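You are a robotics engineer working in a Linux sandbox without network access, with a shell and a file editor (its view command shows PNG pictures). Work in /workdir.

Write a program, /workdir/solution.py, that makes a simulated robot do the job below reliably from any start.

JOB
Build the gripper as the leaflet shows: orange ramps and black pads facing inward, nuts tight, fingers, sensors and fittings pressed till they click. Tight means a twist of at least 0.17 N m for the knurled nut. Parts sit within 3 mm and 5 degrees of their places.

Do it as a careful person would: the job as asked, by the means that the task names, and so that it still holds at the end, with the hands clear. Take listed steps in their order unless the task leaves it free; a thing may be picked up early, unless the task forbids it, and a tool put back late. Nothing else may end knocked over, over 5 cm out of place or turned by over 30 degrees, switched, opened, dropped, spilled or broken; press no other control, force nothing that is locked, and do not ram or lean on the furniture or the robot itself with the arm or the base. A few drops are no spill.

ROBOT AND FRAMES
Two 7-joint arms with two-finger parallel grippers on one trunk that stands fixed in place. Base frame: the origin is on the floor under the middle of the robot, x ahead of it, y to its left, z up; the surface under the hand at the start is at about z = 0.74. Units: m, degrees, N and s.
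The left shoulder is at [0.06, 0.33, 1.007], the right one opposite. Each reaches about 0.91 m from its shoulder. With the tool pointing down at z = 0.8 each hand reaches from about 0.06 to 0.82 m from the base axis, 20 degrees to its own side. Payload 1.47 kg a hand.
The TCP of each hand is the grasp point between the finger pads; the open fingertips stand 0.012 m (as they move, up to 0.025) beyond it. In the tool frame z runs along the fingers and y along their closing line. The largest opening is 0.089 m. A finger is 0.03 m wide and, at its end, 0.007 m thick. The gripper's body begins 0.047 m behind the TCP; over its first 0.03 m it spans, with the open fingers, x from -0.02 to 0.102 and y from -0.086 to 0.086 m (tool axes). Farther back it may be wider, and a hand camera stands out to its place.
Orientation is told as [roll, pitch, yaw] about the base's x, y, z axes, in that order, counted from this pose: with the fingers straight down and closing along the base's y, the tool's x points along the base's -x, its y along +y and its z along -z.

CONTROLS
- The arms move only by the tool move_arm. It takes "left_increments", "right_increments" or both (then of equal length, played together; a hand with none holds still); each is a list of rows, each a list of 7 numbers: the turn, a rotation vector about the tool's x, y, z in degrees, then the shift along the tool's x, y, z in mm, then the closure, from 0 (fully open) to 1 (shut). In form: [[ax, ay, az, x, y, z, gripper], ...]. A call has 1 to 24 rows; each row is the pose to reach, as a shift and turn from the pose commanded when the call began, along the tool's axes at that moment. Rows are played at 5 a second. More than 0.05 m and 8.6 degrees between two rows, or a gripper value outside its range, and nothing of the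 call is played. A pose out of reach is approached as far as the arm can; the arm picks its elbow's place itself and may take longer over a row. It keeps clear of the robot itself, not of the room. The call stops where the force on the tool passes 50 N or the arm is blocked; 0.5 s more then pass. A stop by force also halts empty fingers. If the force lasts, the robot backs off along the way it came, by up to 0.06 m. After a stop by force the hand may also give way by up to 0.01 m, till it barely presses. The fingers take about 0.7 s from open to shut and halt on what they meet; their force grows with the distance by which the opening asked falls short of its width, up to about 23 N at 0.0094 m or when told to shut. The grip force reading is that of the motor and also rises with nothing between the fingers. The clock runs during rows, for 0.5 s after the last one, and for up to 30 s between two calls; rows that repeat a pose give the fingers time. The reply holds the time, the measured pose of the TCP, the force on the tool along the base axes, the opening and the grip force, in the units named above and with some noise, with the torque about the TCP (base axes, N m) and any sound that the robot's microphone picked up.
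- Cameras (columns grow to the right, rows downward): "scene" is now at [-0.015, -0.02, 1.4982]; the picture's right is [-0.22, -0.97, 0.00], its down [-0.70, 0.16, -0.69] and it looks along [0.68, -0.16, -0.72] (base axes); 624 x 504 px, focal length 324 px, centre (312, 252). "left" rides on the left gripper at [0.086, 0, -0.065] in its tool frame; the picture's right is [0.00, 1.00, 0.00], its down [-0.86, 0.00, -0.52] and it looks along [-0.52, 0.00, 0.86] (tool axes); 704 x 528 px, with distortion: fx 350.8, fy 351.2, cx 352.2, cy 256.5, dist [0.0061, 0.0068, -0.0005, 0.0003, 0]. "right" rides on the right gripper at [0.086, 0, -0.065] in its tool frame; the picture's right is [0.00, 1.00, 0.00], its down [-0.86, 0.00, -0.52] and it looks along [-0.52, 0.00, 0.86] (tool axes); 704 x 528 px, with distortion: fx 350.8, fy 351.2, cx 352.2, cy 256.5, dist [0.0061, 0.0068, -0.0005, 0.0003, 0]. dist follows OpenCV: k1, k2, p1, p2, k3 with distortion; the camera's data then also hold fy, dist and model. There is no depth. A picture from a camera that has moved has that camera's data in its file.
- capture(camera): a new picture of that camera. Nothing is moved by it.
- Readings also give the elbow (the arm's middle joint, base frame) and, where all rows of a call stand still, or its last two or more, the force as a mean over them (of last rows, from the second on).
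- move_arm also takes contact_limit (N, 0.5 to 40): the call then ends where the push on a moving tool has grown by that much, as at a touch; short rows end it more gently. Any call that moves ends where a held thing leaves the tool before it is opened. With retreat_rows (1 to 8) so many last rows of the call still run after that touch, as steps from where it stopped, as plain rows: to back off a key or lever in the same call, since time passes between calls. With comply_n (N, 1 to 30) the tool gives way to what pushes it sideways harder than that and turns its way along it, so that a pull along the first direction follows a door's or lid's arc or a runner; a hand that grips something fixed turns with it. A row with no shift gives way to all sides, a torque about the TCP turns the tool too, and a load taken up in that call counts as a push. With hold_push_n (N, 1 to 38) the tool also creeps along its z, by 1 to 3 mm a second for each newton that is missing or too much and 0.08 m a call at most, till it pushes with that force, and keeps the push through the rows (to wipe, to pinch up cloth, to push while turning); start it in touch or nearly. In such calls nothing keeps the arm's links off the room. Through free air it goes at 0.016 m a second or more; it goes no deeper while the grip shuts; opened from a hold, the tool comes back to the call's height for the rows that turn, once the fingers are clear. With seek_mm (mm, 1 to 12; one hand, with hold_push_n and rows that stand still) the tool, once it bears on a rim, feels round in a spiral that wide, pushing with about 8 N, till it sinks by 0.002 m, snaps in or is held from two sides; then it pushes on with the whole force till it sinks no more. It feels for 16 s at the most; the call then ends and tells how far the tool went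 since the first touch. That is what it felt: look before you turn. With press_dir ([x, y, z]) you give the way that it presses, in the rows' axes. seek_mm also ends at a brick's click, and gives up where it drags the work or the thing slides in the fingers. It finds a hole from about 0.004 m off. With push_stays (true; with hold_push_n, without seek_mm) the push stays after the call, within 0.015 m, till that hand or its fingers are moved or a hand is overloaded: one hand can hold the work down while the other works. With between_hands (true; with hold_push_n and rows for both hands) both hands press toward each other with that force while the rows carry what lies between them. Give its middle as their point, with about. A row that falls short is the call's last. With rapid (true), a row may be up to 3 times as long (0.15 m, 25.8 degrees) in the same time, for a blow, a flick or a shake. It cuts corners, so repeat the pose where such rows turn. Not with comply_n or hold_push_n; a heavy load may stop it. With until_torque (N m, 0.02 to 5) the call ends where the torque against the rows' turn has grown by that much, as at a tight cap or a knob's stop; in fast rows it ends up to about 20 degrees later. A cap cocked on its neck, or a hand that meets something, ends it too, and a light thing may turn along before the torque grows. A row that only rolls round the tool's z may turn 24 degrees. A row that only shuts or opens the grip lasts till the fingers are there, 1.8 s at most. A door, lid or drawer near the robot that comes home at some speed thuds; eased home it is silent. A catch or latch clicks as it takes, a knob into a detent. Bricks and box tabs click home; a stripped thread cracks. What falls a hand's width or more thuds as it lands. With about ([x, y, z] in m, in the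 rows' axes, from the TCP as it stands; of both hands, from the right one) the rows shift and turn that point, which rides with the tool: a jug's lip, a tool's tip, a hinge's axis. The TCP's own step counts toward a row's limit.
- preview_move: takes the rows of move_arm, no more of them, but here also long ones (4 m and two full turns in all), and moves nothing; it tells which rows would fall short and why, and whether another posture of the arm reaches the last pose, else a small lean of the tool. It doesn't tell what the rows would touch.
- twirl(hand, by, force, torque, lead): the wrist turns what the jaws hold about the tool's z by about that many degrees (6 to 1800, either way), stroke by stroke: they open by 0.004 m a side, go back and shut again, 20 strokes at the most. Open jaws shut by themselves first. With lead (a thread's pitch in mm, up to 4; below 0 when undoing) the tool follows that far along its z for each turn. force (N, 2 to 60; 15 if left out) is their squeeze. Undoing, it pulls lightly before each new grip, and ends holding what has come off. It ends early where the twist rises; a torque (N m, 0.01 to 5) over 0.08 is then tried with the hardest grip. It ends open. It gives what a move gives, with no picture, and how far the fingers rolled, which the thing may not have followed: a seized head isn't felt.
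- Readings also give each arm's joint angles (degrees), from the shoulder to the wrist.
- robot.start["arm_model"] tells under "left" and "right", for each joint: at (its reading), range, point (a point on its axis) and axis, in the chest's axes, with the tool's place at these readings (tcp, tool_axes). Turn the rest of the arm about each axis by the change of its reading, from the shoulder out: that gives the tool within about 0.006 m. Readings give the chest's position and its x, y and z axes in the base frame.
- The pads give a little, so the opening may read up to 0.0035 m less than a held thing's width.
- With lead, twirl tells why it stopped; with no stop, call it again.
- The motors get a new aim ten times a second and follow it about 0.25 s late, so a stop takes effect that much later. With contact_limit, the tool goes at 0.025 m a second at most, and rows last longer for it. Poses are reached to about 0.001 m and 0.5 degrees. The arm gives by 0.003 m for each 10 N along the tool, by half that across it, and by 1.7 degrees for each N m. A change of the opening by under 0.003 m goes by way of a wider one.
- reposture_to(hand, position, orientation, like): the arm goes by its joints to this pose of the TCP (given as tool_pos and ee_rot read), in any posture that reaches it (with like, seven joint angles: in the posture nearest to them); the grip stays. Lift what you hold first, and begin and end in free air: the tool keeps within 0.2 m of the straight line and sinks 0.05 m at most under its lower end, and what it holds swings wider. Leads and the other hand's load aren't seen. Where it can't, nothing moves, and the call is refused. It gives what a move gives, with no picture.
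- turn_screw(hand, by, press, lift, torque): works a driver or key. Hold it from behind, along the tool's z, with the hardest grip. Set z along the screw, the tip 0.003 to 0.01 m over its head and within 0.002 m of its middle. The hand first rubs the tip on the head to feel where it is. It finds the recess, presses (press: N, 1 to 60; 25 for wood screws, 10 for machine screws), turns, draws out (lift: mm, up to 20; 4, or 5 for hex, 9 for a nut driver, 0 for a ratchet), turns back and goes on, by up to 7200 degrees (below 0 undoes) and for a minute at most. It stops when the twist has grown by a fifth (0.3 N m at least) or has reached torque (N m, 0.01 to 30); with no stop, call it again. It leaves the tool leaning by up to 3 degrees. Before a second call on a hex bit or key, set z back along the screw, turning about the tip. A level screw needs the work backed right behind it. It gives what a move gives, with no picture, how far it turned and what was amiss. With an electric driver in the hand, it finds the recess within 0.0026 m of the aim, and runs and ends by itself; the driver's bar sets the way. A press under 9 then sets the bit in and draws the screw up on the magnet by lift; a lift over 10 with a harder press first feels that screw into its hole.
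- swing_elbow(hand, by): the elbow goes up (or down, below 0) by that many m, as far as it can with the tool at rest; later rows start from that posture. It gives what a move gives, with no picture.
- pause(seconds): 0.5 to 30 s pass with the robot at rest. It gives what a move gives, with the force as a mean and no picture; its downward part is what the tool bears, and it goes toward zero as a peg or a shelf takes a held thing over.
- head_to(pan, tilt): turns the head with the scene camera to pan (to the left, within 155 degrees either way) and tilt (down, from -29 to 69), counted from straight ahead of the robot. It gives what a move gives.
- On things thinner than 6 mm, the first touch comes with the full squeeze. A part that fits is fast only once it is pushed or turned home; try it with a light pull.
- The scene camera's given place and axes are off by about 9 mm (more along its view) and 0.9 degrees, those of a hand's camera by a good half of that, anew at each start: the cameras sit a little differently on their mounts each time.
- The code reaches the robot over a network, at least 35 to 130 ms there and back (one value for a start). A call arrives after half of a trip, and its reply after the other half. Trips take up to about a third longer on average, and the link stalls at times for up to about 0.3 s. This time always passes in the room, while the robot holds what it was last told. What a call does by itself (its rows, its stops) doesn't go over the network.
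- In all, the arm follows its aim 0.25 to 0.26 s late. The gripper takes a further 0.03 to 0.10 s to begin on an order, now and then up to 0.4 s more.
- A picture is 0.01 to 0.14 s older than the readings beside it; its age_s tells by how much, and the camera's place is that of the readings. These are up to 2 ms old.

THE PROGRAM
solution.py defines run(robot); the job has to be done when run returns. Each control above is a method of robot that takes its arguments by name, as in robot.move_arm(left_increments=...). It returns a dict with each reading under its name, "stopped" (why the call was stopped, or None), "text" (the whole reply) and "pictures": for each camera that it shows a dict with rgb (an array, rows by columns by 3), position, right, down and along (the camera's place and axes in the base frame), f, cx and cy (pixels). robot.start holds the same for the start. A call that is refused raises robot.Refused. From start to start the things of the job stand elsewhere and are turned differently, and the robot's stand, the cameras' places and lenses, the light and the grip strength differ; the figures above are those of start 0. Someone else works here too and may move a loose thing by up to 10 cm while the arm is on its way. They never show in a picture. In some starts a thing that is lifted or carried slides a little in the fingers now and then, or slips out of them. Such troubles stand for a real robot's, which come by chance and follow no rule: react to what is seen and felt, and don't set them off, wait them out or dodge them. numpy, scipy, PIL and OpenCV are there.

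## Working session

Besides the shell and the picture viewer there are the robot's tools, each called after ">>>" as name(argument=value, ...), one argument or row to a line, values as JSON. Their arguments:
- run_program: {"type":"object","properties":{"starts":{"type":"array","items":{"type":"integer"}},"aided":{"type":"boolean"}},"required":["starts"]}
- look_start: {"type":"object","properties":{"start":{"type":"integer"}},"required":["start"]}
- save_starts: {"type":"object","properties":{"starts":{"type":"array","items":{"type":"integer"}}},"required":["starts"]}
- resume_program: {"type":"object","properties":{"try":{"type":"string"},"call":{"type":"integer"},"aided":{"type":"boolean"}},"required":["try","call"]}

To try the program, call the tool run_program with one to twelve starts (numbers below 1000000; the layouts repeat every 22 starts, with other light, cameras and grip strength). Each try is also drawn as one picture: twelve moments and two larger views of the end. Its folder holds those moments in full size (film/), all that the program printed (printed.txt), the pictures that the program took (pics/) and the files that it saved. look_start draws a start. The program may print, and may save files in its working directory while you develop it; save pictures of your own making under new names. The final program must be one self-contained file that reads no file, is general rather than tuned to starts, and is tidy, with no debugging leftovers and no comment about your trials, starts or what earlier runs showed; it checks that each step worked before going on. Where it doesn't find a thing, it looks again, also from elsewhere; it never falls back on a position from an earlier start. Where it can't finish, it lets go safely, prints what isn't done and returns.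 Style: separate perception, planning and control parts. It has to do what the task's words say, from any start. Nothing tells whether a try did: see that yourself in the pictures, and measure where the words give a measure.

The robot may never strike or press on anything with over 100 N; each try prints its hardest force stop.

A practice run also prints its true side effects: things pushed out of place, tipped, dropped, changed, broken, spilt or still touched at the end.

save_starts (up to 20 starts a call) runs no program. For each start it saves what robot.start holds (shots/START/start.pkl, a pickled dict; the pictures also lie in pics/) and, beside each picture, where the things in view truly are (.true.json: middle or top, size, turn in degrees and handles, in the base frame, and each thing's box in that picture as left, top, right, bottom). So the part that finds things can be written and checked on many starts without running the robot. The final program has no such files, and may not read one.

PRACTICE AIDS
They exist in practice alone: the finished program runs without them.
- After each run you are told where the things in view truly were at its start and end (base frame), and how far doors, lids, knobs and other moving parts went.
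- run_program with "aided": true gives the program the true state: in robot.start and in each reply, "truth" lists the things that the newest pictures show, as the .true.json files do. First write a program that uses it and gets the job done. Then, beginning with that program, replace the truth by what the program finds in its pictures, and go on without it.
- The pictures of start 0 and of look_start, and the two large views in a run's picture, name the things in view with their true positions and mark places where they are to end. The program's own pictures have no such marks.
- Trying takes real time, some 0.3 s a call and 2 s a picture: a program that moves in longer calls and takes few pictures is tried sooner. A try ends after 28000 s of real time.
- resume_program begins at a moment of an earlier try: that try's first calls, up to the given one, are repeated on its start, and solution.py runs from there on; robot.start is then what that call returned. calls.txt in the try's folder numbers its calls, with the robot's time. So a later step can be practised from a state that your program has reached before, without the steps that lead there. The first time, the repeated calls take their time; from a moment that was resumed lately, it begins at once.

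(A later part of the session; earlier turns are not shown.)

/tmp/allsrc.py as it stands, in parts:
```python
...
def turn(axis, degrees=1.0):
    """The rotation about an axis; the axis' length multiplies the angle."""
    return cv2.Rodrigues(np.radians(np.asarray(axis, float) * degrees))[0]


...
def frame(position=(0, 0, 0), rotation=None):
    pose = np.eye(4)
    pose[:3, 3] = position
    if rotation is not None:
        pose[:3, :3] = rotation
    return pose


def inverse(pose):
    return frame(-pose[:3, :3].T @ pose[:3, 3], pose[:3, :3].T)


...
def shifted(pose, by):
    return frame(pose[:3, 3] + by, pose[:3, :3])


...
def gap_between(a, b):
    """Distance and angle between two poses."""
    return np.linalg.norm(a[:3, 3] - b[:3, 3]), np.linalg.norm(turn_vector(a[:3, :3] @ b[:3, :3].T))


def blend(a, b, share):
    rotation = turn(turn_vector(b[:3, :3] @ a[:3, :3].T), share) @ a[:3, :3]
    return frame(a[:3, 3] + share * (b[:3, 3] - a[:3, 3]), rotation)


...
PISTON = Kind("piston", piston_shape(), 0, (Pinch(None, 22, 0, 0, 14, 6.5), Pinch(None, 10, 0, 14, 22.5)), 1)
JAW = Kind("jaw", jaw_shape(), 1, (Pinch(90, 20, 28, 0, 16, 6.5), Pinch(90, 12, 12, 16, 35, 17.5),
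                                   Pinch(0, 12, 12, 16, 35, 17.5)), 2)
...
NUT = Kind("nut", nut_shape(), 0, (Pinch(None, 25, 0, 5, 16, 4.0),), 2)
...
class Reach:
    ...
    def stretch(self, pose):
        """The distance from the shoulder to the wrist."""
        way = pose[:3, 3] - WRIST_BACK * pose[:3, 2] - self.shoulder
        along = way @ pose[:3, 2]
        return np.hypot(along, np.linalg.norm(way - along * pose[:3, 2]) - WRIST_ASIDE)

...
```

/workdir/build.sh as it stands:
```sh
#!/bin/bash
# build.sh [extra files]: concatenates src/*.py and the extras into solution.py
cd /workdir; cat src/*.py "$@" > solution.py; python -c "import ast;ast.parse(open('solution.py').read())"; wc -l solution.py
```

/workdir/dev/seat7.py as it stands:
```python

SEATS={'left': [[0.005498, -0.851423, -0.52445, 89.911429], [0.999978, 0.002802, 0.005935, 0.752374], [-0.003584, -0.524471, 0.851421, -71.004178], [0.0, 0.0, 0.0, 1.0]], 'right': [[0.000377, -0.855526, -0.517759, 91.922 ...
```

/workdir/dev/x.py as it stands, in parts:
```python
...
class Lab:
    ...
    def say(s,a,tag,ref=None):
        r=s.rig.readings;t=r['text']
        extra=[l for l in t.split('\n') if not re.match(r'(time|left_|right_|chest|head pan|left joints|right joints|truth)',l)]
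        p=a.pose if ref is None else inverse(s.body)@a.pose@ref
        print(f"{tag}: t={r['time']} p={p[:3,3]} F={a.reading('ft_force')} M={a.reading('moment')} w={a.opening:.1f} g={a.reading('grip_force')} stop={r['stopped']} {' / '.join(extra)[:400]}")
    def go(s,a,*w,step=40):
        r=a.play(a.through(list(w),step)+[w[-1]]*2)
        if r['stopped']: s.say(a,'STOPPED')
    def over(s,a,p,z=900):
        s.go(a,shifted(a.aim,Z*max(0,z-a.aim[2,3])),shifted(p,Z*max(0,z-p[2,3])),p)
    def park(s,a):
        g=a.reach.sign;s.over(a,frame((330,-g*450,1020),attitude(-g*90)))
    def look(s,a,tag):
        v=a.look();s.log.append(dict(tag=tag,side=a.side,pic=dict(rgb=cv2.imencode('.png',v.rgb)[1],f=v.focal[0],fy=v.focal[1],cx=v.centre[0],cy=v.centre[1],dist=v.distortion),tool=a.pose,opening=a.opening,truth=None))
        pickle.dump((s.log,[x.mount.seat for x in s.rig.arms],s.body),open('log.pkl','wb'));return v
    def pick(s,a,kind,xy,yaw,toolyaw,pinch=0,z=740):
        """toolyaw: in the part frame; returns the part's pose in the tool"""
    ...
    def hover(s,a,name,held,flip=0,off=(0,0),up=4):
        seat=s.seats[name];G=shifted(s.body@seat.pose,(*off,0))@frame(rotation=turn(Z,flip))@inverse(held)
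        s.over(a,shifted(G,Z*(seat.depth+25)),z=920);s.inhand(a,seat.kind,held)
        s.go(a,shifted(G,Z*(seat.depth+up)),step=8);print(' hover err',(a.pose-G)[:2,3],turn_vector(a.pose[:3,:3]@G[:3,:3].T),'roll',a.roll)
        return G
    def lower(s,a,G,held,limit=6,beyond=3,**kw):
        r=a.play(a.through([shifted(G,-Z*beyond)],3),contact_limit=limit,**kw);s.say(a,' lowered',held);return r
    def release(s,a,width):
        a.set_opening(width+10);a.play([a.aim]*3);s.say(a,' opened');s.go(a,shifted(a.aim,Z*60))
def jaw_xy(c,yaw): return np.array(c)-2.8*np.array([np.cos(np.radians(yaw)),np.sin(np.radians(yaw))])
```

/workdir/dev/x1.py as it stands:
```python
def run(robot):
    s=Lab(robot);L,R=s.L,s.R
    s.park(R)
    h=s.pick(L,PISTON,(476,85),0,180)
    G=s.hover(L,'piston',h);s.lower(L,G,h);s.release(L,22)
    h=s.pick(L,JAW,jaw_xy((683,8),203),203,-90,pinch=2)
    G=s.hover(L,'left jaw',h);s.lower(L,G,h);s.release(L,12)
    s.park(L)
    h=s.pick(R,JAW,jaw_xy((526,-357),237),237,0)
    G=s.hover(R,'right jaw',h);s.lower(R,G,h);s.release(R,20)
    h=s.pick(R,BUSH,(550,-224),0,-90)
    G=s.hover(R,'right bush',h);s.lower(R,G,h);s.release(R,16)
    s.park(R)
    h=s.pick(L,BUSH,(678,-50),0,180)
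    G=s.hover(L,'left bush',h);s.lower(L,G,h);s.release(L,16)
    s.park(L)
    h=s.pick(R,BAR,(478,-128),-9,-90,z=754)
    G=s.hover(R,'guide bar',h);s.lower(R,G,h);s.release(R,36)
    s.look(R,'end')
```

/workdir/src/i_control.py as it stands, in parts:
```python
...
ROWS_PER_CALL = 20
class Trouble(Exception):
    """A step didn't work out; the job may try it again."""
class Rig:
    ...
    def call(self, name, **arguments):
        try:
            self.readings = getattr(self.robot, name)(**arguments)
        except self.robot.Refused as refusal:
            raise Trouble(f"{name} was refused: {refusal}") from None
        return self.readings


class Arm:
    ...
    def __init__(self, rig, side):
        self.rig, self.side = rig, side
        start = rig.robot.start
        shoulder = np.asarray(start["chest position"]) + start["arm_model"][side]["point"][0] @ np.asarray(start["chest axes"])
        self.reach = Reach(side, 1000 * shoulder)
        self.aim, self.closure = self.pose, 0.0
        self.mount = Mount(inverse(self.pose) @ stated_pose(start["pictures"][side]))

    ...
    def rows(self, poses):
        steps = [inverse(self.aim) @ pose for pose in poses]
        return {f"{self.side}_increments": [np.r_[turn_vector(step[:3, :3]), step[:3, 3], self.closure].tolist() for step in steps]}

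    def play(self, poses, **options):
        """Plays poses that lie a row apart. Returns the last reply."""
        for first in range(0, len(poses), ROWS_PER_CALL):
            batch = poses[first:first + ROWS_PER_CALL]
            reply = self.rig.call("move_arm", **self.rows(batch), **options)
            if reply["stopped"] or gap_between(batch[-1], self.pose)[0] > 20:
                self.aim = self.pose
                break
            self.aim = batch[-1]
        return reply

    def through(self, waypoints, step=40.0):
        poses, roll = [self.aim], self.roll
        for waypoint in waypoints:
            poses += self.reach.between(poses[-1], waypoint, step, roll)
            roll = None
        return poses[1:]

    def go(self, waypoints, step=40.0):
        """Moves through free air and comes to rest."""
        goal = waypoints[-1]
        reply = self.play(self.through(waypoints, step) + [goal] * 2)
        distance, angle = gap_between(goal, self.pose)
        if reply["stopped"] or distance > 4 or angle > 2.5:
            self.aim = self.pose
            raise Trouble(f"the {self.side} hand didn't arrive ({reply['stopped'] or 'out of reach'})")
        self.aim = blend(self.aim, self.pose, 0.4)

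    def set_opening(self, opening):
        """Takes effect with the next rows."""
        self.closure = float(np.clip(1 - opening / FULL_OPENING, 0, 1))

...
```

>>> run_program(
  starts=[7],
)

```text
start 7: the program ran to its end; ended at 129 s after 79 calls; force stops 4, the hardest at 67 N; side effects: none; picture: runs/009_start7/film.png
truly, at the start (base frame, m): brass piston middle [0.476, 0.085, 0.752], turned 53.0 degrees; guide bar middle [0.478, -0.128, 0.757], turned -99.0 degrees; sliding jaw middle [0.683, 0.008, 0.758], turned 23.0 degrees; spacer bush middle [0.678, -0.05, 0.748], turned -141.0 degrees; sliding jaw middle [0.526, -0.357, 0.758], turned 57.0 degrees; spacer bush middle [0.55, -0.224, 0.748], turned -173.0 degrees; gripper finger middle [0.75, -0.122, 0.766], turned -70.0 degrees; knurled nut middle [0.462, 0.024, 0.748], turned -131.0 degrees; jaw sensor middle [0.547, -0.112, 0.754], turned -86.0 degrees; blue air fitting middle [0.508, 0.038, 0.753], turned 49.0 degrees; gripper finger middle [0.742, -0.332, 0.766], turned -166.0 degrees; knurled nut middle [0.701, -0.141, 0.748], turned 100.0 degrees; jaw sensor middle [0.689, -0.302, 0.754], turned 63.0 degrees; red air fitting middle [0.501, -0.255, 0.753], turned 40.0 degrees; yellow fuse plug middle [0.55, -0.51, 0.753], turned -90.0 degrees; blue relay middle [0.62, -0.51, 0.76], turned -90.0 degrees
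truly, at the end (base frame, m): brass piston middle [0.511, -0.191, 0.751], turned 59.0 degrees; guide bar middle [0.633, -0.145, 0.831], turned -90.0 degrees; sliding jaw middle [0.63, -0.111, 0.81], turned 90.0 degrees; spacer bush middle [0.63, -0.065, 0.8], turned -141.0 degrees; sliding jaw middle [0.581, -0.184, 0.801], turned -5.0 degrees; spacer bush middle [0.55, -0.224, 0.748], turned -173.0 degrees; gripper finger middle [0.75, -0.122, 0.766], turned -70.0 degrees; knurled nut middle [0.462, 0.024, 0.748], turned -131.0 degrees; jaw sensor middle [0.547, -0.112, 0.754], turned -86.0 degrees; blue air fitting middle [0.508, 0.038, 0.753], turned 49.0 degrees; gripper finger middle [0.742, -0.332, 0.766], turned -166.0 degrees; knurled nut middle [0.701, -0.141, 0.748], turned 100.0 degrees; jaw sensor middle [0.689, -0.302, 0.754], turned 63.0 degrees; red air fitting middle [0.501, -0.255, 0.753], turned 40.0 degrees; gripper leaflet middle [0.907, -0.116, 0.873], turned -90.0 degrees; blue relay middle [0.62, -0.51, 0.76], turned -90.0 degrees
638.3 -243.2  974.7] F=[ 5.8 -9.  -1.3] M=[ 0.38  0.27 -0.12] w=24.1 g=0.1 stop=None stops so far: 3, the hardest at 67 N
STOPPED: t=85.0 p=[ 600.6 -268.8  986.9] F=[-1.4 -0.1  1.4] M=[ 0.04 -0.03  0.02] w=21.6 g=0.1 stop=stopped in row 4 (right hand): the force on the tool passed its limit at 50 N (the readings are from after the stop); the commanded pose is now the measured one stops so far: 4, the hardest at 67 N / stopped in row 4 (right hand): the force on the tool passed its limit at 50 N (the readings are from after the stop); the commanded pose is now the measured one
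bush seen [-0.24 -0.28] 0.94 roll 28.8
 at grasp err [-0.26  1.38  1.05] [ 0.1 -0.1 -0.1]
 shut: t=93.3 p=[677.6 -48.9 769.1] F=[-0.4 -0.2  0.4] M=[ 0.03 -0.01 -0.02] w=16.2 g=24.6 stop=None stops so far: 4, the hardest at 67 N
 held [ 0.06  1.43 29.1 ]
 lifted: t=94.8 p=[675.5 -46.8 827.1] F=[ 0.3  1.  -0.4] M=[-0.04  0.    0.  ] w=16.2 g=25.1 stop=None stops so far: 4, the hardest at 67 N
 in hand [-0.34  0.2   0.51  0.42] [0.74 0.16 0.74 0.96] 0.96
 hover err [0.06 0.1 ] [-0.2  0.   0. ] roll 34.3
 lowered: t=102.0 p=[ 0.21 75.3  51.8 ] F=[-0.4  0.9  3.6] M=[0.03 0.04 0.01] w=16.2 g=24.9 stop=None stops so far: 4, the hardest at 67 N
 opened: t=103.5 p=[630.2 -64.7 818.7] F=[-0.5  0.6  0.2] M=[-0.02 -0.01  0.  ] w=25.9 g=0.0 stop=None stops so far: 4, the hardest at 67 N
guide bar seen [ 0.18  0.09 -0.1 ] 0.91 roll -26.7
 at grasp err [ 2.92 -5.09 -5.52] [-0.82 -0.07 -0.4 ]
 shut: t=118.4 p=[ 480.9 -132.9  773.9] F=[-0.4  0.9  0.1] M=[-0.01  0.05  0.  ] w=36.0 g=25.2 stop=None stops so far: 4, the hardest at 67 N
 held [ 4.76 -3.57 19.82]
 lifted: t=119.9 p=[ 479.7 -131.9  833.6] F=[-0.3  0.5  0.3] M=[-0.02 -0.01 -0.01] w=36.0 g=25.0 stop=None stops so far: 4, the hardest at 67 N
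 in hand [-0.39  0.05  0.91  0.55] [0.06 0.05 0.11 0.1 ] 0.95
 hover err [ 2.3  -5.34] [-0.5 -0.2 -0.5] roll -45.3
 lowered: t=126.0 p=[ 2.94 -4.95 88.05] F=[0.  0.5 0. ] M=[ 0.02 -0.01 -0.02] w=36.0 g=25.1 stop=stopped in row 3 (right hand): the force on the tool changed by as much as was asked; the commanded pose now lies on the row's line, as far along as the tool got stops so far: 4, the hardest at 67 N / stopped in row 3 (right hand): the force on the tool changed by as much as was asked; the commanded pose now lies on the row's line, as far along as the tool got
 opened: t=127.4 p=[ 632.9 -149.5  847.9] F=[ 0.2  0.  -0.2] M=[0.   0.02 0.  ] w=46.4 g=0.1 stop=None stops so far: 4, the hardest at 67 N
```

```bash
cd /workdir; head -45 runs/009_start7/printed.txt | cut -c1-330
```

```text
piston seen [-0.13  0.26] 0.77 roll 25.6
 at grasp err [-0.17  0.34 -0.32] [ 0.   0.1 -0.2]
 shut: t=15.9 p=[475.7  85.6 771.3] F=[-0.2 -0.2 -0.4] M=[-0.03 -0.03  0.02] w=22.3 g=24.9 stop=None 
 held [ 0.22  0.34 31.3 ]
 lifted: t=17.4 p=[477.  86. 832.] F=[ 0.4  0.  -0.3] M=[ 0.01  0.02 -0.01] w=22.3 g=24.9 stop=None 
 in hand [-2.22  0.16  2.03 -0.05] [0.68 0.1  0.74 0.99] 0.84
 hover err [-17.98  24.4 ] [-0.2 -0.1 -0. ] roll 37.1
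 lowered: t=23.8 p=[-15.67  20.69 116.9 ] F=[ 0.4  0.6 -0.8] M=[-0.04  0.03 -0.01] w=22.3 g=24.7 stop=None left hand out of reach, approached as far as the arm can: row 7 (row 7: the arm is stretched; short by 0.004 m and 0.0 degrees)
 opened: t=25.2 p=[ 614.  -119.2  888.2] F=[ 0.7 -0.5  0. ] M=[-0.03 -0.03  0.  ] w=31.8 g=0.0 stop=None 
jaw seen [ 0.25 -0.62  0.28] 0.72 roll -37.2
 at grasp err [ 0.88  0.63 -0.68] [0.14 0.17 0.12]
 shut: t=34.8 p=[686.7   9.  781.9] F=[ 0.3 -0.1  0.1] M=[-0.02  0.04  0.02] w=11.8 g=25.4 stop=None 
 held [ 0.28  0.94 41.9 ]
 lifted: t=36.3 p=[685.8   9.  841.5] F=[ 0.2 -0.3 -1.2] M=[ 0.01  0.   -0.03] w=11.8 g=24.8 stop=None 
 in hand [-0.52  0.1  -0.22 -1.56] [0.49 0.12 0.76 0.72] 0.71
 hover err [1.38 0.  ] [ 0.  -0.2  0.1] roll 37.2
 lowered: t=43.9 p=[ 0.36 31.9  51.8 ] F=[-0.6  1.5  3.1] M=[ 0.02  0.1  -0.02] w=11.8 g=24.5 stop=None 
 opened: t=45.3 p=[ 630.1 -108.5  833. ] F=[-0.6 -0.3  2.2] M=[-0.05  0.03  0.  ] w=22.6 g=0.0 stop=None 
jaw seen [ 0.39 -0.18  0.04] 0.78 roll -38.9
 at grasp err [-0.01  0.54 -0.45] [0.05 0.08 0.16]
 shut: t=55.9 p=[ 527.9 -354.2  771.1] F=[-0.3  0.1  0.2] M=[ 0.03  0.03 -0.01] w=20.0 g=25.2 stop=None 
 held [-0.53  0.41 31.1 ]
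 lifted: t=57.4 p=[ 528.1 -354.6  831.1] F=[ 1.5  0.4 -0.5] M=[-0.01  0.    0.01] w=20.0 g=25.1 stop=None 
 in hand [-0.61  0.06  0.12 -1.08] [0.38 0.06 0.47 0.69] 0.83
 hover err [-14.1   -6.67] [ 0.22 -3.1  11.9 ] roll 108.3
 lowered: t=65.2 p=[-13.01 -37.83 144.95] F=[-27.3  -4.5   1.6] M=[ 0.58 -2.25  1.55] w=20.0 g=24.8 stop=None right hand out of reach, approached as far as the arm can: row 2 (row 2: the arm would meet the other arm; short by 0.005 m and 1.0 degrees)
 opened: t=66.7 p=[ 615.8 -178.3  916.1] F=[-29.2  -4.    3. ] M=[ 0.59 -2.34  1.61] w=30.5 g=0.0 stop=None heard: thud
STOPPED: t=70.9 p=[ 627.  -222.9  939.3] F=[ 3.2 -1.9  1.6] M=[ 0.04 -0.01 -0.1 ] w=60.5 g=0.0 stop=stopped in row 10 (left hand): the force on the tool passed its limit at 64 N (the readings are from after the stop) (hand on the other arm); the commanded pose is now the measured one stops so far: 1, the hardest at 64 N / stoppe
bush seen [0.55 2.21] 0.96 roll 59.6
STOPPED: t=72.7 p=[ 635.2 -243.8  924.7] F=[ 6.  -1.   0.5] M=[ 0.04  0.32 -0.29] w=25.7 g=0.4 stop=stopped in row 5 (right hand): the force on the tool passed its limit at 67 N (the readings are from after the stop) (hand on the other arm); the commanded pose is now the measured one stops so far: 2, the hardest at 67 N / stoppe
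STOPPED: t=74.4 p=[ 639.6 -259.   910.3] F=[ 3.  -1.9  0.4] M=[0.17 0.25 0.  ] w=23.5 g=0.1 stop=stopped in row 6 (right hand): the force on the tool passed its limit at 56 N (the readings are from after the stop) (hand on the other arm); the commanded pose is now the measured one stops so far: 3, the hardest at 67 N / stopped i
 at grasp err [ 89.05 -37.21 142.35] [  2.38   2.98 -90.58]
 shut: t=76.0 p=[ 637.8 -257.7  907.9] F=[-0.9 -0.3 -0.1] M=[ 0.   -0.02 -0.02] w=0.0 g=20.3 stop=None stops so far: 3, the hardest at 67 N
 held [-87.94 -26.96 169.21]
 lifted: t=77.5 p=[ 637.6 -256.5  967.8] F=[-0.2 -0.3  1.1] M=[0.   0.02 0.  ] w=0.0 g=20.3 stop=None stops so far: 3, the hardest at 67 N
 in hand [-0.36 -2.   -0.34 -0.07] [1.25 0.39 1.63 2.37] 0.38
 hover err [   6.   -107.84] [  2.45   1.78 -74.87] roll 11.3
 lowered: t=81.3 p=[ -78.69 -110.5    65.97] F=[ 0.7 -1.7  0.3] M=[ 0.03  0.   -0.02] w=0.0 g=20.3 stop=None right hand out of reach, approached as far as the arm can: row 2 (row 2: the arm would meet the other arm; short by 0.006 m and 4.0 degrees) / stops so far: 3, the hardest at 67 N
 opened: t=82.8 p=[ 638.3 -243.2  974.7] F=[ 5.8 -9.  -1.3] M=[ 0.38  0.27 -0.12] w=24.1 g=0.1 stop=None stops so far: 3, the hardest at 67 N
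STOPPED: t=85.0 p=[ 600.6 -268.8  986.9] F=[-1.4 -0.1  1.4] M=[ 0.04 -0.03  0.02] w=21.6 g=0.1 stop=stopped in row 4 (right hand): the force on the tool passed its limit at 50 N (the readings are from after the stop); the commanded pose is now the measured one stops so far: 4, the hardest at 67 N / stopped in row 4 (right hand):
bush seen [-0.24 -0.28] 0.94 roll 28.8
 at grasp err [-0.26  1.38  1.05] [ 0.1 -0.1 -0.1]
 shut: t=93.3 p=[677.6 -48.9 769.1] F=[-0.4 -0.2  0.4] M=[ 0.03 -0.01 -0.02] w=16.2 g=24.6 stop=None stops so far: 4, the hardest at 67 N
 held [ 0.06  1.43 29.1 ]
 lifted: t=94.8 p=[675.5 -46.8 827.1] F=[ 0.3  1.  -0.4] M=[-0.04  0.    0.  ] w=16.2 g=25.1 stop=None stops so far: 4, the hardest at 67 N
```

View /workdir/runs/009_start7/film.png

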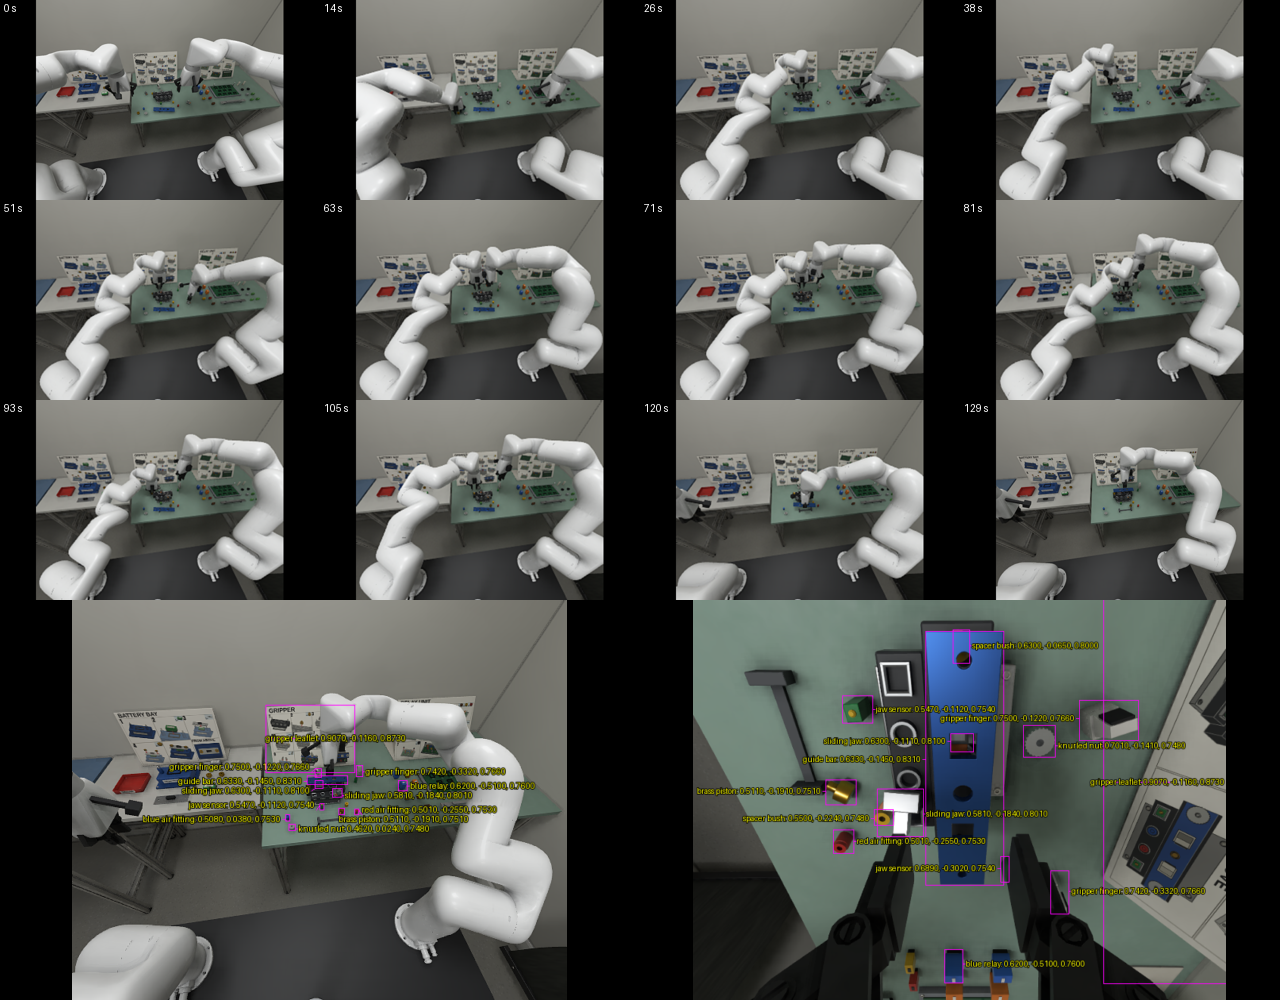

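```bash
cd /workdir; python - <<'E'
s=open('src/i_control.py').read()
a=s.index('    def play(');b=s.index('    def through(')
s=s[:a]+'''    def play(self, poses, **options):
        """Plays poses that lie a row apart. Returns whether a touch, as asked by contact_limit, ended them."""
        for first in range(0, len(poses), ROWS_PER_CALL):
            batch, began = poses[first:first + ROWS_PER_CALL], self.aim
            reply = self.rig.call("move_arm", **self.rows(batch), **options)
            if "on the row's line" in (reply["stopped"] or ""):
                line = [blend(a, b, share) for a, b in zip([began] + batch, batch) for share in np.linspace(0, 1, 16)]
                self.aim = min(line, key=lambda pose: gap_between(pose, self.pose)[0])
                return True
            if reply["stopped"] or "out of reach" in reply["text"]:
                self.take_aim()
                raise Trouble(f"the {self.side} hand was held up: {reply['stopped'] or 'out of reach'}")
            self.aim = batch[-1]
        return False

    def take_aim(self):
        """Starts anew from the measured pose, after a call that left the commanded one unknown."""
        self.aim, self.arrivals = self.pose, 1

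'''+s[b:]
a=s.index('        goal = waypoints[-1]');b=s.index('    def set_opening')
s=s[:a]+'''        self.play(self.through(waypoints, step) + [waypoints[-1]] * 2)
        self.arrivals = min(self.arrivals + 1, 8)
        self.aim = blend(self.aim, self.pose, 1 / self.arrivals)

'''+s[b:]
s=s.replace("self.aim, self.closure = self.pose, 0.0","self.aim, self.arrivals, self.closure = self.pose, 1, 0.0")
open('src/i_control.py','w').write(s)
s=open('dev/x.py').read()
s=s.replace('''        r=a.play(a.through(list(w),step)+[w[-1]]*2)
        if r['stopped']: s.say(a,'STOPPED')''','''        assert all(a.reach.stretch(p)<646 for p in w),[a.reach.stretch(p) for p in w]
        a.go(list(w),step)''')
s=s.replace("if not re.match(r'(time|","if not re.match(r'(stop|time|").replace("stop={r['stopped']}","stop={(r['stopped'] or '')[:90]}")
s=s.replace("def jaw_xy","""    def put(s,a,held,xy,yaw,width):
        G=frame((*xy,740),turn(Z,yaw))@inverse(held);s.over(a,shifted(G,Z*6));s.lower(a,G,held);s.release(a,width)
def jaw_xy""")
open('dev/x.py','w').write(s)
s=open('dev/x1.py').read()
s=s.replace("G=s.hover(L,'piston',h);s.lower(L,G,h);s.release(L,22)","s.put(L,h,(420,-40),0,22);s.park(L);h=s.pick(R,PISTON,(420,-40),0,180);G=s.hover(R,'piston',h);s.lower(R,G,h);s.release(R,22);s.park(R)")
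s=s.replace("    s.look(R,'end')","""    s.look(R,'end')
    h=s.pick(R,NUT,(701,-141),0,-90)
    G=s.hover(R,'right nut',h);s.lower(R,G,h)""")
open('dev/x1.py','w').write(s)
E
./build.sh dev/seat7.py dev/x.py dev/x1.py
```

```text
924 solution.py
```

>>> run_program(
  starts=[7],
  aided=true,
)

```text
start 7: the program crashed; ended at 66 s after 32 calls; force stops 0; side effects: gr jaw0 is still touched; picture: runs/010_start7/film.png
truly, at the start (base frame, m): brass piston middle [0.476, 0.085, 0.752], turned 53.0 degrees; guide bar middle [0.478, -0.128, 0.757], turned -99.0 degrees; sliding jaw middle [0.683, 0.008, 0.758], turned 23.0 degrees; spacer bush middle [0.678, -0.05, 0.748], turned -141.0 degrees; sliding jaw middle [0.526, -0.357, 0.758], turned 57.0 degrees; spacer bush middle [0.55, -0.224, 0.748], turned -173.0 degrees; gripper finger middle [0.75, -0.122, 0.766], turned -70.0 degrees; knurled nut middle [0.462, 0.024, 0.748], turned -131.0 degrees; jaw sensor middle [0.547, -0.112, 0.754], turned -86.0 degrees; blue air fitting middle [0.508, 0.038, 0.753], turned 49.0 degrees; gripper finger middle [0.742, -0.332, 0.766], turned -166.0 degrees; knurled nut middle [0.701, -0.141, 0.748], turned 100.0 degrees; jaw sensor middle [0.689, -0.302, 0.754], turned 63.0 degrees; red air fitting middle [0.501, -0.255, 0.753], turned 40.0 degrees; yellow fuse plug middle [0.55, -0.51, 0.753], turned -90.0 degrees; blue relay middle [0.62, -0.51, 0.76], turned -90.0 degrees
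truly, at the end (base frame, m): brass piston middle [0.63, -0.14, 0.804], turned 53.0 degrees; guide bar middle [0.478, -0.128, 0.757], turned -99.0 degrees; sliding jaw middle [0.684, 0.007, 0.819], turned 23.0 degrees; spacer bush middle [0.678, -0.05, 0.748], turned -141.0 degrees; sliding jaw middle [0.526, -0.357, 0.758], turned 57.0 degrees; gripper finger middle [0.75, -0.122, 0.766], turned -70.0 degrees; knurled nut middle [0.462, 0.024, 0.748], turned -131.0 degrees; jaw sensor middle [0.547, -0.112, 0.754], turned -86.0 degrees; blue air fitting middle [0.508, 0.038, 0.753], turned 49.0 degrees; gripper finger middle [0.742, -0.332, 0.766], turned -166.0 degrees; knurled nut middle [0.701, -0.141, 0.748], turned 100.0 degrees; red air fitting middle [0.501, -0.255, 0.753], turned 40.0 degrees; gripper leaflet middle [0.907, -0.116, 0.873], turned -90.0 degrees; brown fuse plug middle [0.485, -0.57, 0.753], turned -90.0 degrees; yellow fuse plug middle [0.55, -0.51, 0.753], turned -90.0 degrees; red fuse plug middle [0.55, -0.57, 0.753], turned -90.0 degrees
rasp err [-0.77  0.64 -0.32] [ 0.   0.1 -0.2]
 shut: t=15.9 p=[475.1  85.8 771.3] F=[-0.6  0.5 -0.3] M=[0.03 0.   0.03] w=22.2 g=24.8 stop= 
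 held [ 0.82  0.54 31.3 ]
 lifted: t=17.4 p=[476.8  85.9 831.3] F=[-0.4  0.2 -0.6] M=[0.   0.   0.03] w=22.2 g=25.1 stop= 
 lowered: t=22.1 p=[-210.14   98.8     0.  ] F=[ 0.7  1.3 -0.9] M=[0.02 0.02 0.  ] w=22.2 g=25.1 stop=stopped in row 3 (left hand): the force on the tool changed by as much as was asked; the c 
 opened: t=23.6 p=[419.2 -40.2 771.5] F=[ 0.4  0.6 -0.3] M=[-0.01  0.02  0.02] w=31.8 g=0.1 stop= 
piston seen [-0.35 -1.44] 0.84 roll 36.3
 at grasp err [ 0.05  1.44 -0.02] [-0.2 -0.   0.3]
 shut: t=38.8 p=[419.6 -40.8 771.3] F=[-0.2  0.3  0.7] M=[ 0.01 -0.01 -0.03] w=21.8 g=25.1 stop= 
 held [-0.01  0.8  31.3 ]
 lifted: t=40.2 p=[419.3 -40.5 830.6] F=[ 0.7 -0.1 -1. ] M=[ 0.02  0.03 -0.03] w=21.8 g=24.9 stop= 
 in hand [-1.77  0.03  1.71 -0.37] [0.62 0.1  0.66 0.93] 0.86
 hover err [-0.01 -0.5 ] [0.  0.1 0. ] roll 9.7
 lowered: t=46.8 p=[ 0.59 -0.05 52.2 ] F=[-1.  -0.7  4.3] M=[0.03 0.02 0.05] w=21.8 g=24.4 stop= 
 opened: t=48.7 p=[ 630.4 -140.   823.6] F=[-0.5  0.1  0.3] M=[-0.04 -0.01 -0.01] w=31.3 g=0.0 stop= 
jaw seen [ 0.27 -0.62  0.14] 0.65 roll -51.7
 at grasp err [-0.45  0.43  0.62] [-0.05 -0.13 -0.04]
 shut: t=64.0 p=[685.4   9.  783.1] F=[ 0.6 -0.1  0.6] M=[0.   0.07 0.02] w=12.1 g=24.6 stop= 
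 held [ 0.58 -0.13 43.1 ]
 lifted: t=65.5 p=[686.    8.6 843.2] F=[-0.1 -0.1 -1.1] M=[-0.03 -0.04  0.01] w=12.1 g=24.4 stop= 
Traceback (most recent call last):
  File "solution.py", line 910, in run
    G=s.hover(L,'left jaw',h);s.lower(L,G,h);s.release(L,12)
  File "solution.py", line 894, in hover
    s.over(a,shifted(G,Z*(seat.depth+25)),z=920);s.inhand(a,seat.kind,held)
    ~~~~~~^^^^^^^^^^^^^^^^^^^^^^^^^^^^^^^^^^^^^^
  File "solution.py", line 865, in over
    s.go(a,shifted(a.aim,Z*max(0,z-a.aim[2,3])),shifted(p,Z*max(0,z-p[2,3])),p)
    ~~~~^^^^^^^^^^^^^^^^^^^^^^^^^^^^^^^^^^^^^^^^^^^^^^^^^^^^^^^^^^^^^^^^^^^^^^^
  File "solution.py", line 862, in go
    assert all(a.reach.stretch(p)<646 for p in w),[a.reach.stretch(p) for p in w]
           ~~~^^^^^^^^^^^^^^^^^^^^^^^^^^^^^^^^^^^
AssertionError: [np.float64(647.2240553214485), np.float64(661.7599801567293), np.float64(650.996909230235)]
```

```bash
cd /workdir; grep -v -e lifted -e opened runs/010_start7/printed.txt | head -44 | cut -c1-200; tail -3 runs/010_start7/calls.txt
```

```text
piston seen [-0.13  0.26] 0.77 roll 25.6
 at grasp err [-0.77  0.64 -0.32] [ 0.   0.1 -0.2]
 shut: t=15.9 p=[475.1  85.8 771.3] F=[-0.6  0.5 -0.3] M=[0.03 0.   0.03] w=22.2 g=24.8 stop= 
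 held [ 0.82  0.54 31.3 ]
 lowered: t=22.1 p=[-210.14   98.8     0.  ] F=[ 0.7  1.3 -0.9] M=[0.02 0.02 0.  ] w=22.2 g=25.1 stop=stopped in row 3 (left hand): the force on the tool changed by as much as was asked; the c 
piston seen [-0.35 -1.44] 0.84 roll 36.3
 at grasp err [ 0.05  1.44 -0.02] [-0.2 -0.   0.3]
 shut: t=38.8 p=[419.6 -40.8 771.3] F=[-0.2  0.3  0.7] M=[ 0.01 -0.01 -0.03] w=21.8 g=25.1 stop= 
 held [-0.01  0.8  31.3 ]
 in hand [-1.77  0.03  1.71 -0.37] [0.62 0.1  0.66 0.93] 0.86
 hover err [-0.01 -0.5 ] [0.  0.1 0. ] roll 9.7
 lowered: t=46.8 p=[ 0.59 -0.05 52.2 ] F=[-1.  -0.7  4.3] M=[0.03 0.02 0.05] w=21.8 g=24.4 stop= 
jaw seen [ 0.27 -0.62  0.14] 0.65 roll -51.7
 at grasp err [-0.45  0.43  0.62] [-0.05 -0.13 -0.04]
 shut: t=64.0 p=[685.4   9.  783.1] F=[ 0.6 -0.1  0.6] M=[0.   0.07 0.02] w=12.1 g=24.6 stop= 
 held [ 0.58 -0.13 43.1 ]
Traceback (most recent call last):
  File "solution.py", line 910, in run
    G=s.hover(L,'left jaw',h);s.lower(L,G,h);s.release(L,12)
  File "solution.py", line 894, in hover
    s.over(a,shifted(G,Z*(seat.depth+25)),z=920);s.inhand(a,seat.kind,held)
    ~~~~~~^^^^^^^^^^^^^^^^^^^^^^^^^^^^^^^^^^^^^^
  File "solution.py", line 865, in over
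    s.go(a,shifted(a.aim,Z*max(0,z-a.aim[2,3])),shifted(p,Z*max(0,z-p[2,3])),p)
    ~~~~^^^^^^^^^^^^^^^^^^^^^^^^^^^^^^^^^^^^^^^^^^^^^^^^^^^^^^^^^^^^^^^^^^^^^^^
  File "solution.py", line 862, in go
    assert all(a.reach.stretch(p)<646 for p in w),[a.reach.stretch(p) for p in w]
           ~~~^^^^^^^^^^^^^^^^^^^^^^^^^^^^^^^^^^^
AssertionError: [np.float64(647.2240553214485), np.float64(661.7599801567293), np.float64(650.996909230235)]
30 62.4 s move_arm
31 64.0 s move_arm
32 65.5 s move_arm
```

```bash
cd /workdir; sed -i 's/a.reach.stretch(p)<646/a.reach.stretch(p)<649/' dev/x.py; python - <<'E'
s=open('dev/x1.py').read()
s=s.replace("G=s.hover(L,'left jaw',h);s.lower(L,G,h);s.release(L,12)\n    s.park(L)","s.put(L,h,(420,-40),0,12);s.park(L);h=s.pick(R,JAW,(420,-40),0,-90,pinch=2);G=s.hover(R,'left jaw',h,);s.lower(R,G,h);s.release(R,12)")
s=s.replace("s.park(R)\n    h=s.pick(L,JAW,jaw_xy((683,8),203),203,-90,pinch=2)","s.park(R)\n    h=s.pick(L,JAW,jaw_xy((683,8),203),203,-90,pinch=2)")
s=s.replace("s.put(L,h,(420,-40),0,12);s.park(L);h=s.pick(R,JAW,(420,-40),0,-90,pinch=2)","s.put(L,h,(420,-40),-90,12);s.park(L);h=s.pick(R,JAW,(420,-40),-90,-90,pinch=2)")
open('dev/x1.py','w').write(s)
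E
./build.sh dev/seat7.py dev/x.py dev/x1.py
```

```text
923 solution.py
```

>>> run_program(
  starts=[7],
  aided=true,
)

```text
start 7: the program crashed; ended at 150 s after 76 calls; force stops 0; side effects: none; picture: runs/011_start7/film.png
truly, at the start (base frame, m): brass piston middle [0.476, 0.085, 0.752], turned 53.0 degrees; guide bar middle [0.478, -0.128, 0.757], turned -99.0 degrees; sliding jaw middle [0.683, 0.008, 0.758], turned 23.0 degrees; spacer bush middle [0.678, -0.05, 0.748], turned -141.0 degrees; sliding jaw middle [0.526, -0.357, 0.758], turned 57.0 degrees; spacer bush middle [0.55, -0.224, 0.748], turned -173.0 degrees; gripper finger middle [0.75, -0.122, 0.766], turned -70.0 degrees; knurled nut middle [0.462, 0.024, 0.748], turned -131.0 degrees; jaw sensor middle [0.547, -0.112, 0.754], turned -86.0 degrees; blue air fitting middle [0.508, 0.038, 0.753], turned 49.0 degrees; gripper finger middle [0.742, -0.332, 0.766], turned -166.0 degrees; knurled nut middle [0.701, -0.141, 0.748], turned 100.0 degrees; jaw sensor middle [0.689, -0.302, 0.754], turned 63.0 degrees; red air fitting middle [0.501, -0.255, 0.753], turned 40.0 degrees; yellow fuse plug middle [0.55, -0.51, 0.753], turned -90.0 degrees; blue relay middle [0.62, -0.51, 0.76], turned -90.0 degrees
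truly, at the end (base frame, m): brass piston middle [0.63, -0.14, 0.804], turned 53.0 degrees; guide bar middle [0.478, -0.128, 0.757], turned -99.0 degrees; sliding jaw middle [0.424, 0.01, 0.758], turned 90.0 degrees; spacer bush middle [0.678, -0.05, 0.748], turned -141.0 degrees; sliding jaw middle [0.63, -0.169, 0.81], turned -90.0 degrees; gripper finger middle [0.75, -0.122, 0.766], turned -70.0 degrees; knurled nut middle [0.462, 0.024, 0.748], turned -131.0 degrees; jaw sensor middle [0.547, -0.112, 0.754], turned -86.0 degrees; blue air fitting middle [0.508, 0.038, 0.753], turned 49.0 degrees; gripper finger middle [0.742, -0.332, 0.766], turned -166.0 degrees; knurled nut middle [0.701, -0.141, 0.748], turned 100.0 degrees; red air fitting middle [0.501, -0.255, 0.753], turned 40.0 degrees; brown fuse plug middle [0.485, -0.57, 0.753], turned -90.0 degrees; yellow fuse plug middle [0.55, -0.51, 0.753], turned -90.0 degrees; red fuse plug middle [0.55, -0.57, 0.753], turned -90.0 degrees; blue relay middle [0.62, -0.51, 0.76], turned -90.0 degrees
d: t=95.9 p=[-0.7  31.45 48.2 ] F=[ 0.2  0.2 -0.5] M=[0.   0.01 0.  ] w=0.0 g=20.3 stop= 
 opened: t=97.3 p=[ 628.  -108.4  830. ] F=[-0.9 -0.2  0.3] M=[0.   0.02 0.01] w=22.0 g=0.1 stop= 
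jaw seen [ 0.24 -0.06 -0.  ] 0.76 roll -60.1
 at grasp err [-0.06 -0.88 -0.35] [0. 0. 0.]
 shut: t=107.0 p=[ 527.7 -355.6  771.2] F=[0.7 0.5 0.9] M=[ 0.02  0.02 -0.03] w=19.9 g=24.9 stop= 
 held [ 0.77 -0.43 31.2 ]
 lifted: t=108.5 p=[ 527.7 -355.2  831.4] F=[-0.1 -0.2 -0.9] M=[-0.03  0.    0.02] w=19.9 g=25.2 stop= 
 in hand [-0.56  0.01  0.32 -0.67] [0.44 0.06 0.5  0.78] 0.79
 hover err [-0.2  -0.17] [-0.   0.2  0.2] roll 102.8
 lowered: t=118.9 p=[  0.09 -32.37  52.2 ] F=[-0.3 -0.5  0.4] M=[-0.03  0.03  0.01] w=19.9 g=24.7 stop=stopped in row 5 (right hand): the force on the tool changed by as much as was asked; the  
 opened: t=120.4 p=[ 629.7 -171.6  823.1] F=[ 0.4  0.2 -0.5] M=[ 0.   -0.02 -0.01] w=30.5 g=0.0 stop= 
bush seen [-0.35  0.5 ] 0.96 roll -73.2
 at grasp err [-0.75 -0.6   0.25] [-0.2  0.  -0.2]
 shut: t=133.8 p=[ 548.9 -224.1  768.3] F=[0.2 0.1 0.2] M=[0.   0.01 0.01] w=16.2 g=24.8 stop= 
 held [ 0.71  0.74 28.3 ]
 lifted: t=135.3 p=[ 549.2 -224.1  828. ] F=[0.1 0.7 0. ] M=[0.   0.03 0.02] w=16.2 g=24.6 stop= 
 in hand [-0.35  0.06  0.21  0.44] [0.75 0.17 0.74 0.94] 0.95
 hover err [-0.3   0.31] [-0.2  0.  -0.2] roll -73.3
 lowered: t=143.3 p=[  0.55 -76.19  51.8 ] F=[-1.3  0.7  4.6] M=[ 0.    0.06 -0.02] w=16.2 g=24.7 stop= 
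 opened: t=145.2 p=[ 630.4 -216.9  820.1] F=[0.6 0.3 0.3] M=[-0.02  0.02  0.  ] w=25.7 g=0.1 stop= 
Traceback (most recent call last):
  File "solution.py", line 916, in run
    h=s.pick(L,BUSH,(678,-50),0,180)
  File "solution.py", line 875, in pick
    a.set_opening(60);s.over(a,shifted(P@H,Z*65))
                      ~~~~~~^^^^^^^^^^^^^^^^^^^^^
  File "solution.py", line 865, in over
    s.go(a,shifted(a.aim,Z*max(0,z-a.aim[2,3])),shifted(p,Z*max(0,z-p[2,3])),p)
    ~~~~^^^^^^^^^^^^^^^^^^^^^^^^^^^^^^^^^^^^^^^^^^^^^^^^^^^^^^^^^^^^^^^^^^^^^^^
  File "solution.py", line 862, in go
    assert all(a.reach.stretch(p)<649 for p in w),[a.reach.stretch(p) for p in w]
           ~~~^^^^^^^^^^^^^^^^^^^^^^^^^^^^^^^^^^^
AssertionError: [np.float64(340.0751412823454), np.float64(664.1428603679442), np.float64(653.3051155511247)]
```

```bash
cd /workdir; grep -e hand -e lowered -e hover runs/011_start7/printed.txt | cut -c1-150; tail -3 runs/011_start7/calls.txt
```

```text
 lowered: t=21.9 p=[-210.78   98.69   -0.1 ] F=[-0.1 -0.3  0.1] M=[0.06 0.02 0.03] w=22.1 g=24.4 stop=stopped in row 3 (left hand): the force on the t
 in hand [-1.9   0.05  1.69 -0.08] [0.65 0.1  0.67 0.99] 0.84
 hover err [0.36 0.  ] [ 0.  -0.1  0.1] roll 9.4
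 lowered: t=46.9 p=[ 0.37 -0.04 51.9 ] F=[-0.1 -1.3  5.4] M=[-0.02  0.01 -0.01] w=22.2 g=25.3 stop= 
 lowered: t=71.2 p=[-209.48   99.55   -0.1 ] F=[-0.1 -0.2 -0.3] M=[ 0.    0.   -0.01] w=12.1 g=25.2 stop=stopped in row 4 (left hand): the force on th
 in hand [-0.25 -0.13 -0.27 -0.44] [0.87 0.23 1.25 1.52] 0.41
 hover err [-0.63 -0.1 ] [-0.2  0.  -0.1] roll 21.8
 lowered: t=95.9 p=[-0.7  31.45 48.2 ] F=[ 0.2  0.2 -0.5] M=[0.   0.01 0.  ] w=0.0 g=20.3 stop= 
 in hand [-0.56  0.01  0.32 -0.67] [0.44 0.06 0.5  0.78] 0.79
 hover err [-0.2  -0.17] [-0.   0.2  0.2] roll 102.8
 lowered: t=118.9 p=[  0.09 -32.37  52.2 ] F=[-0.3 -0.5  0.4] M=[-0.03  0.03  0.01] w=19.9 g=24.7 stop=stopped in row 5 (right hand): the force on the
 in hand [-0.35  0.06  0.21  0.44] [0.75 0.17 0.74 0.94] 0.95
 hover err [-0.3   0.31] [-0.2  0.  -0.2] roll -73.3
 lowered: t=143.3 p=[  0.55 -76.19  51.8 ] F=[-1.3  0.7  4.6] M=[ 0.    0.06 -0.02] w=16.2 g=24.7 stop= 
74 145.2 s move_arm
75 146.6 s move_arm
76 150.1 s move_arm
```

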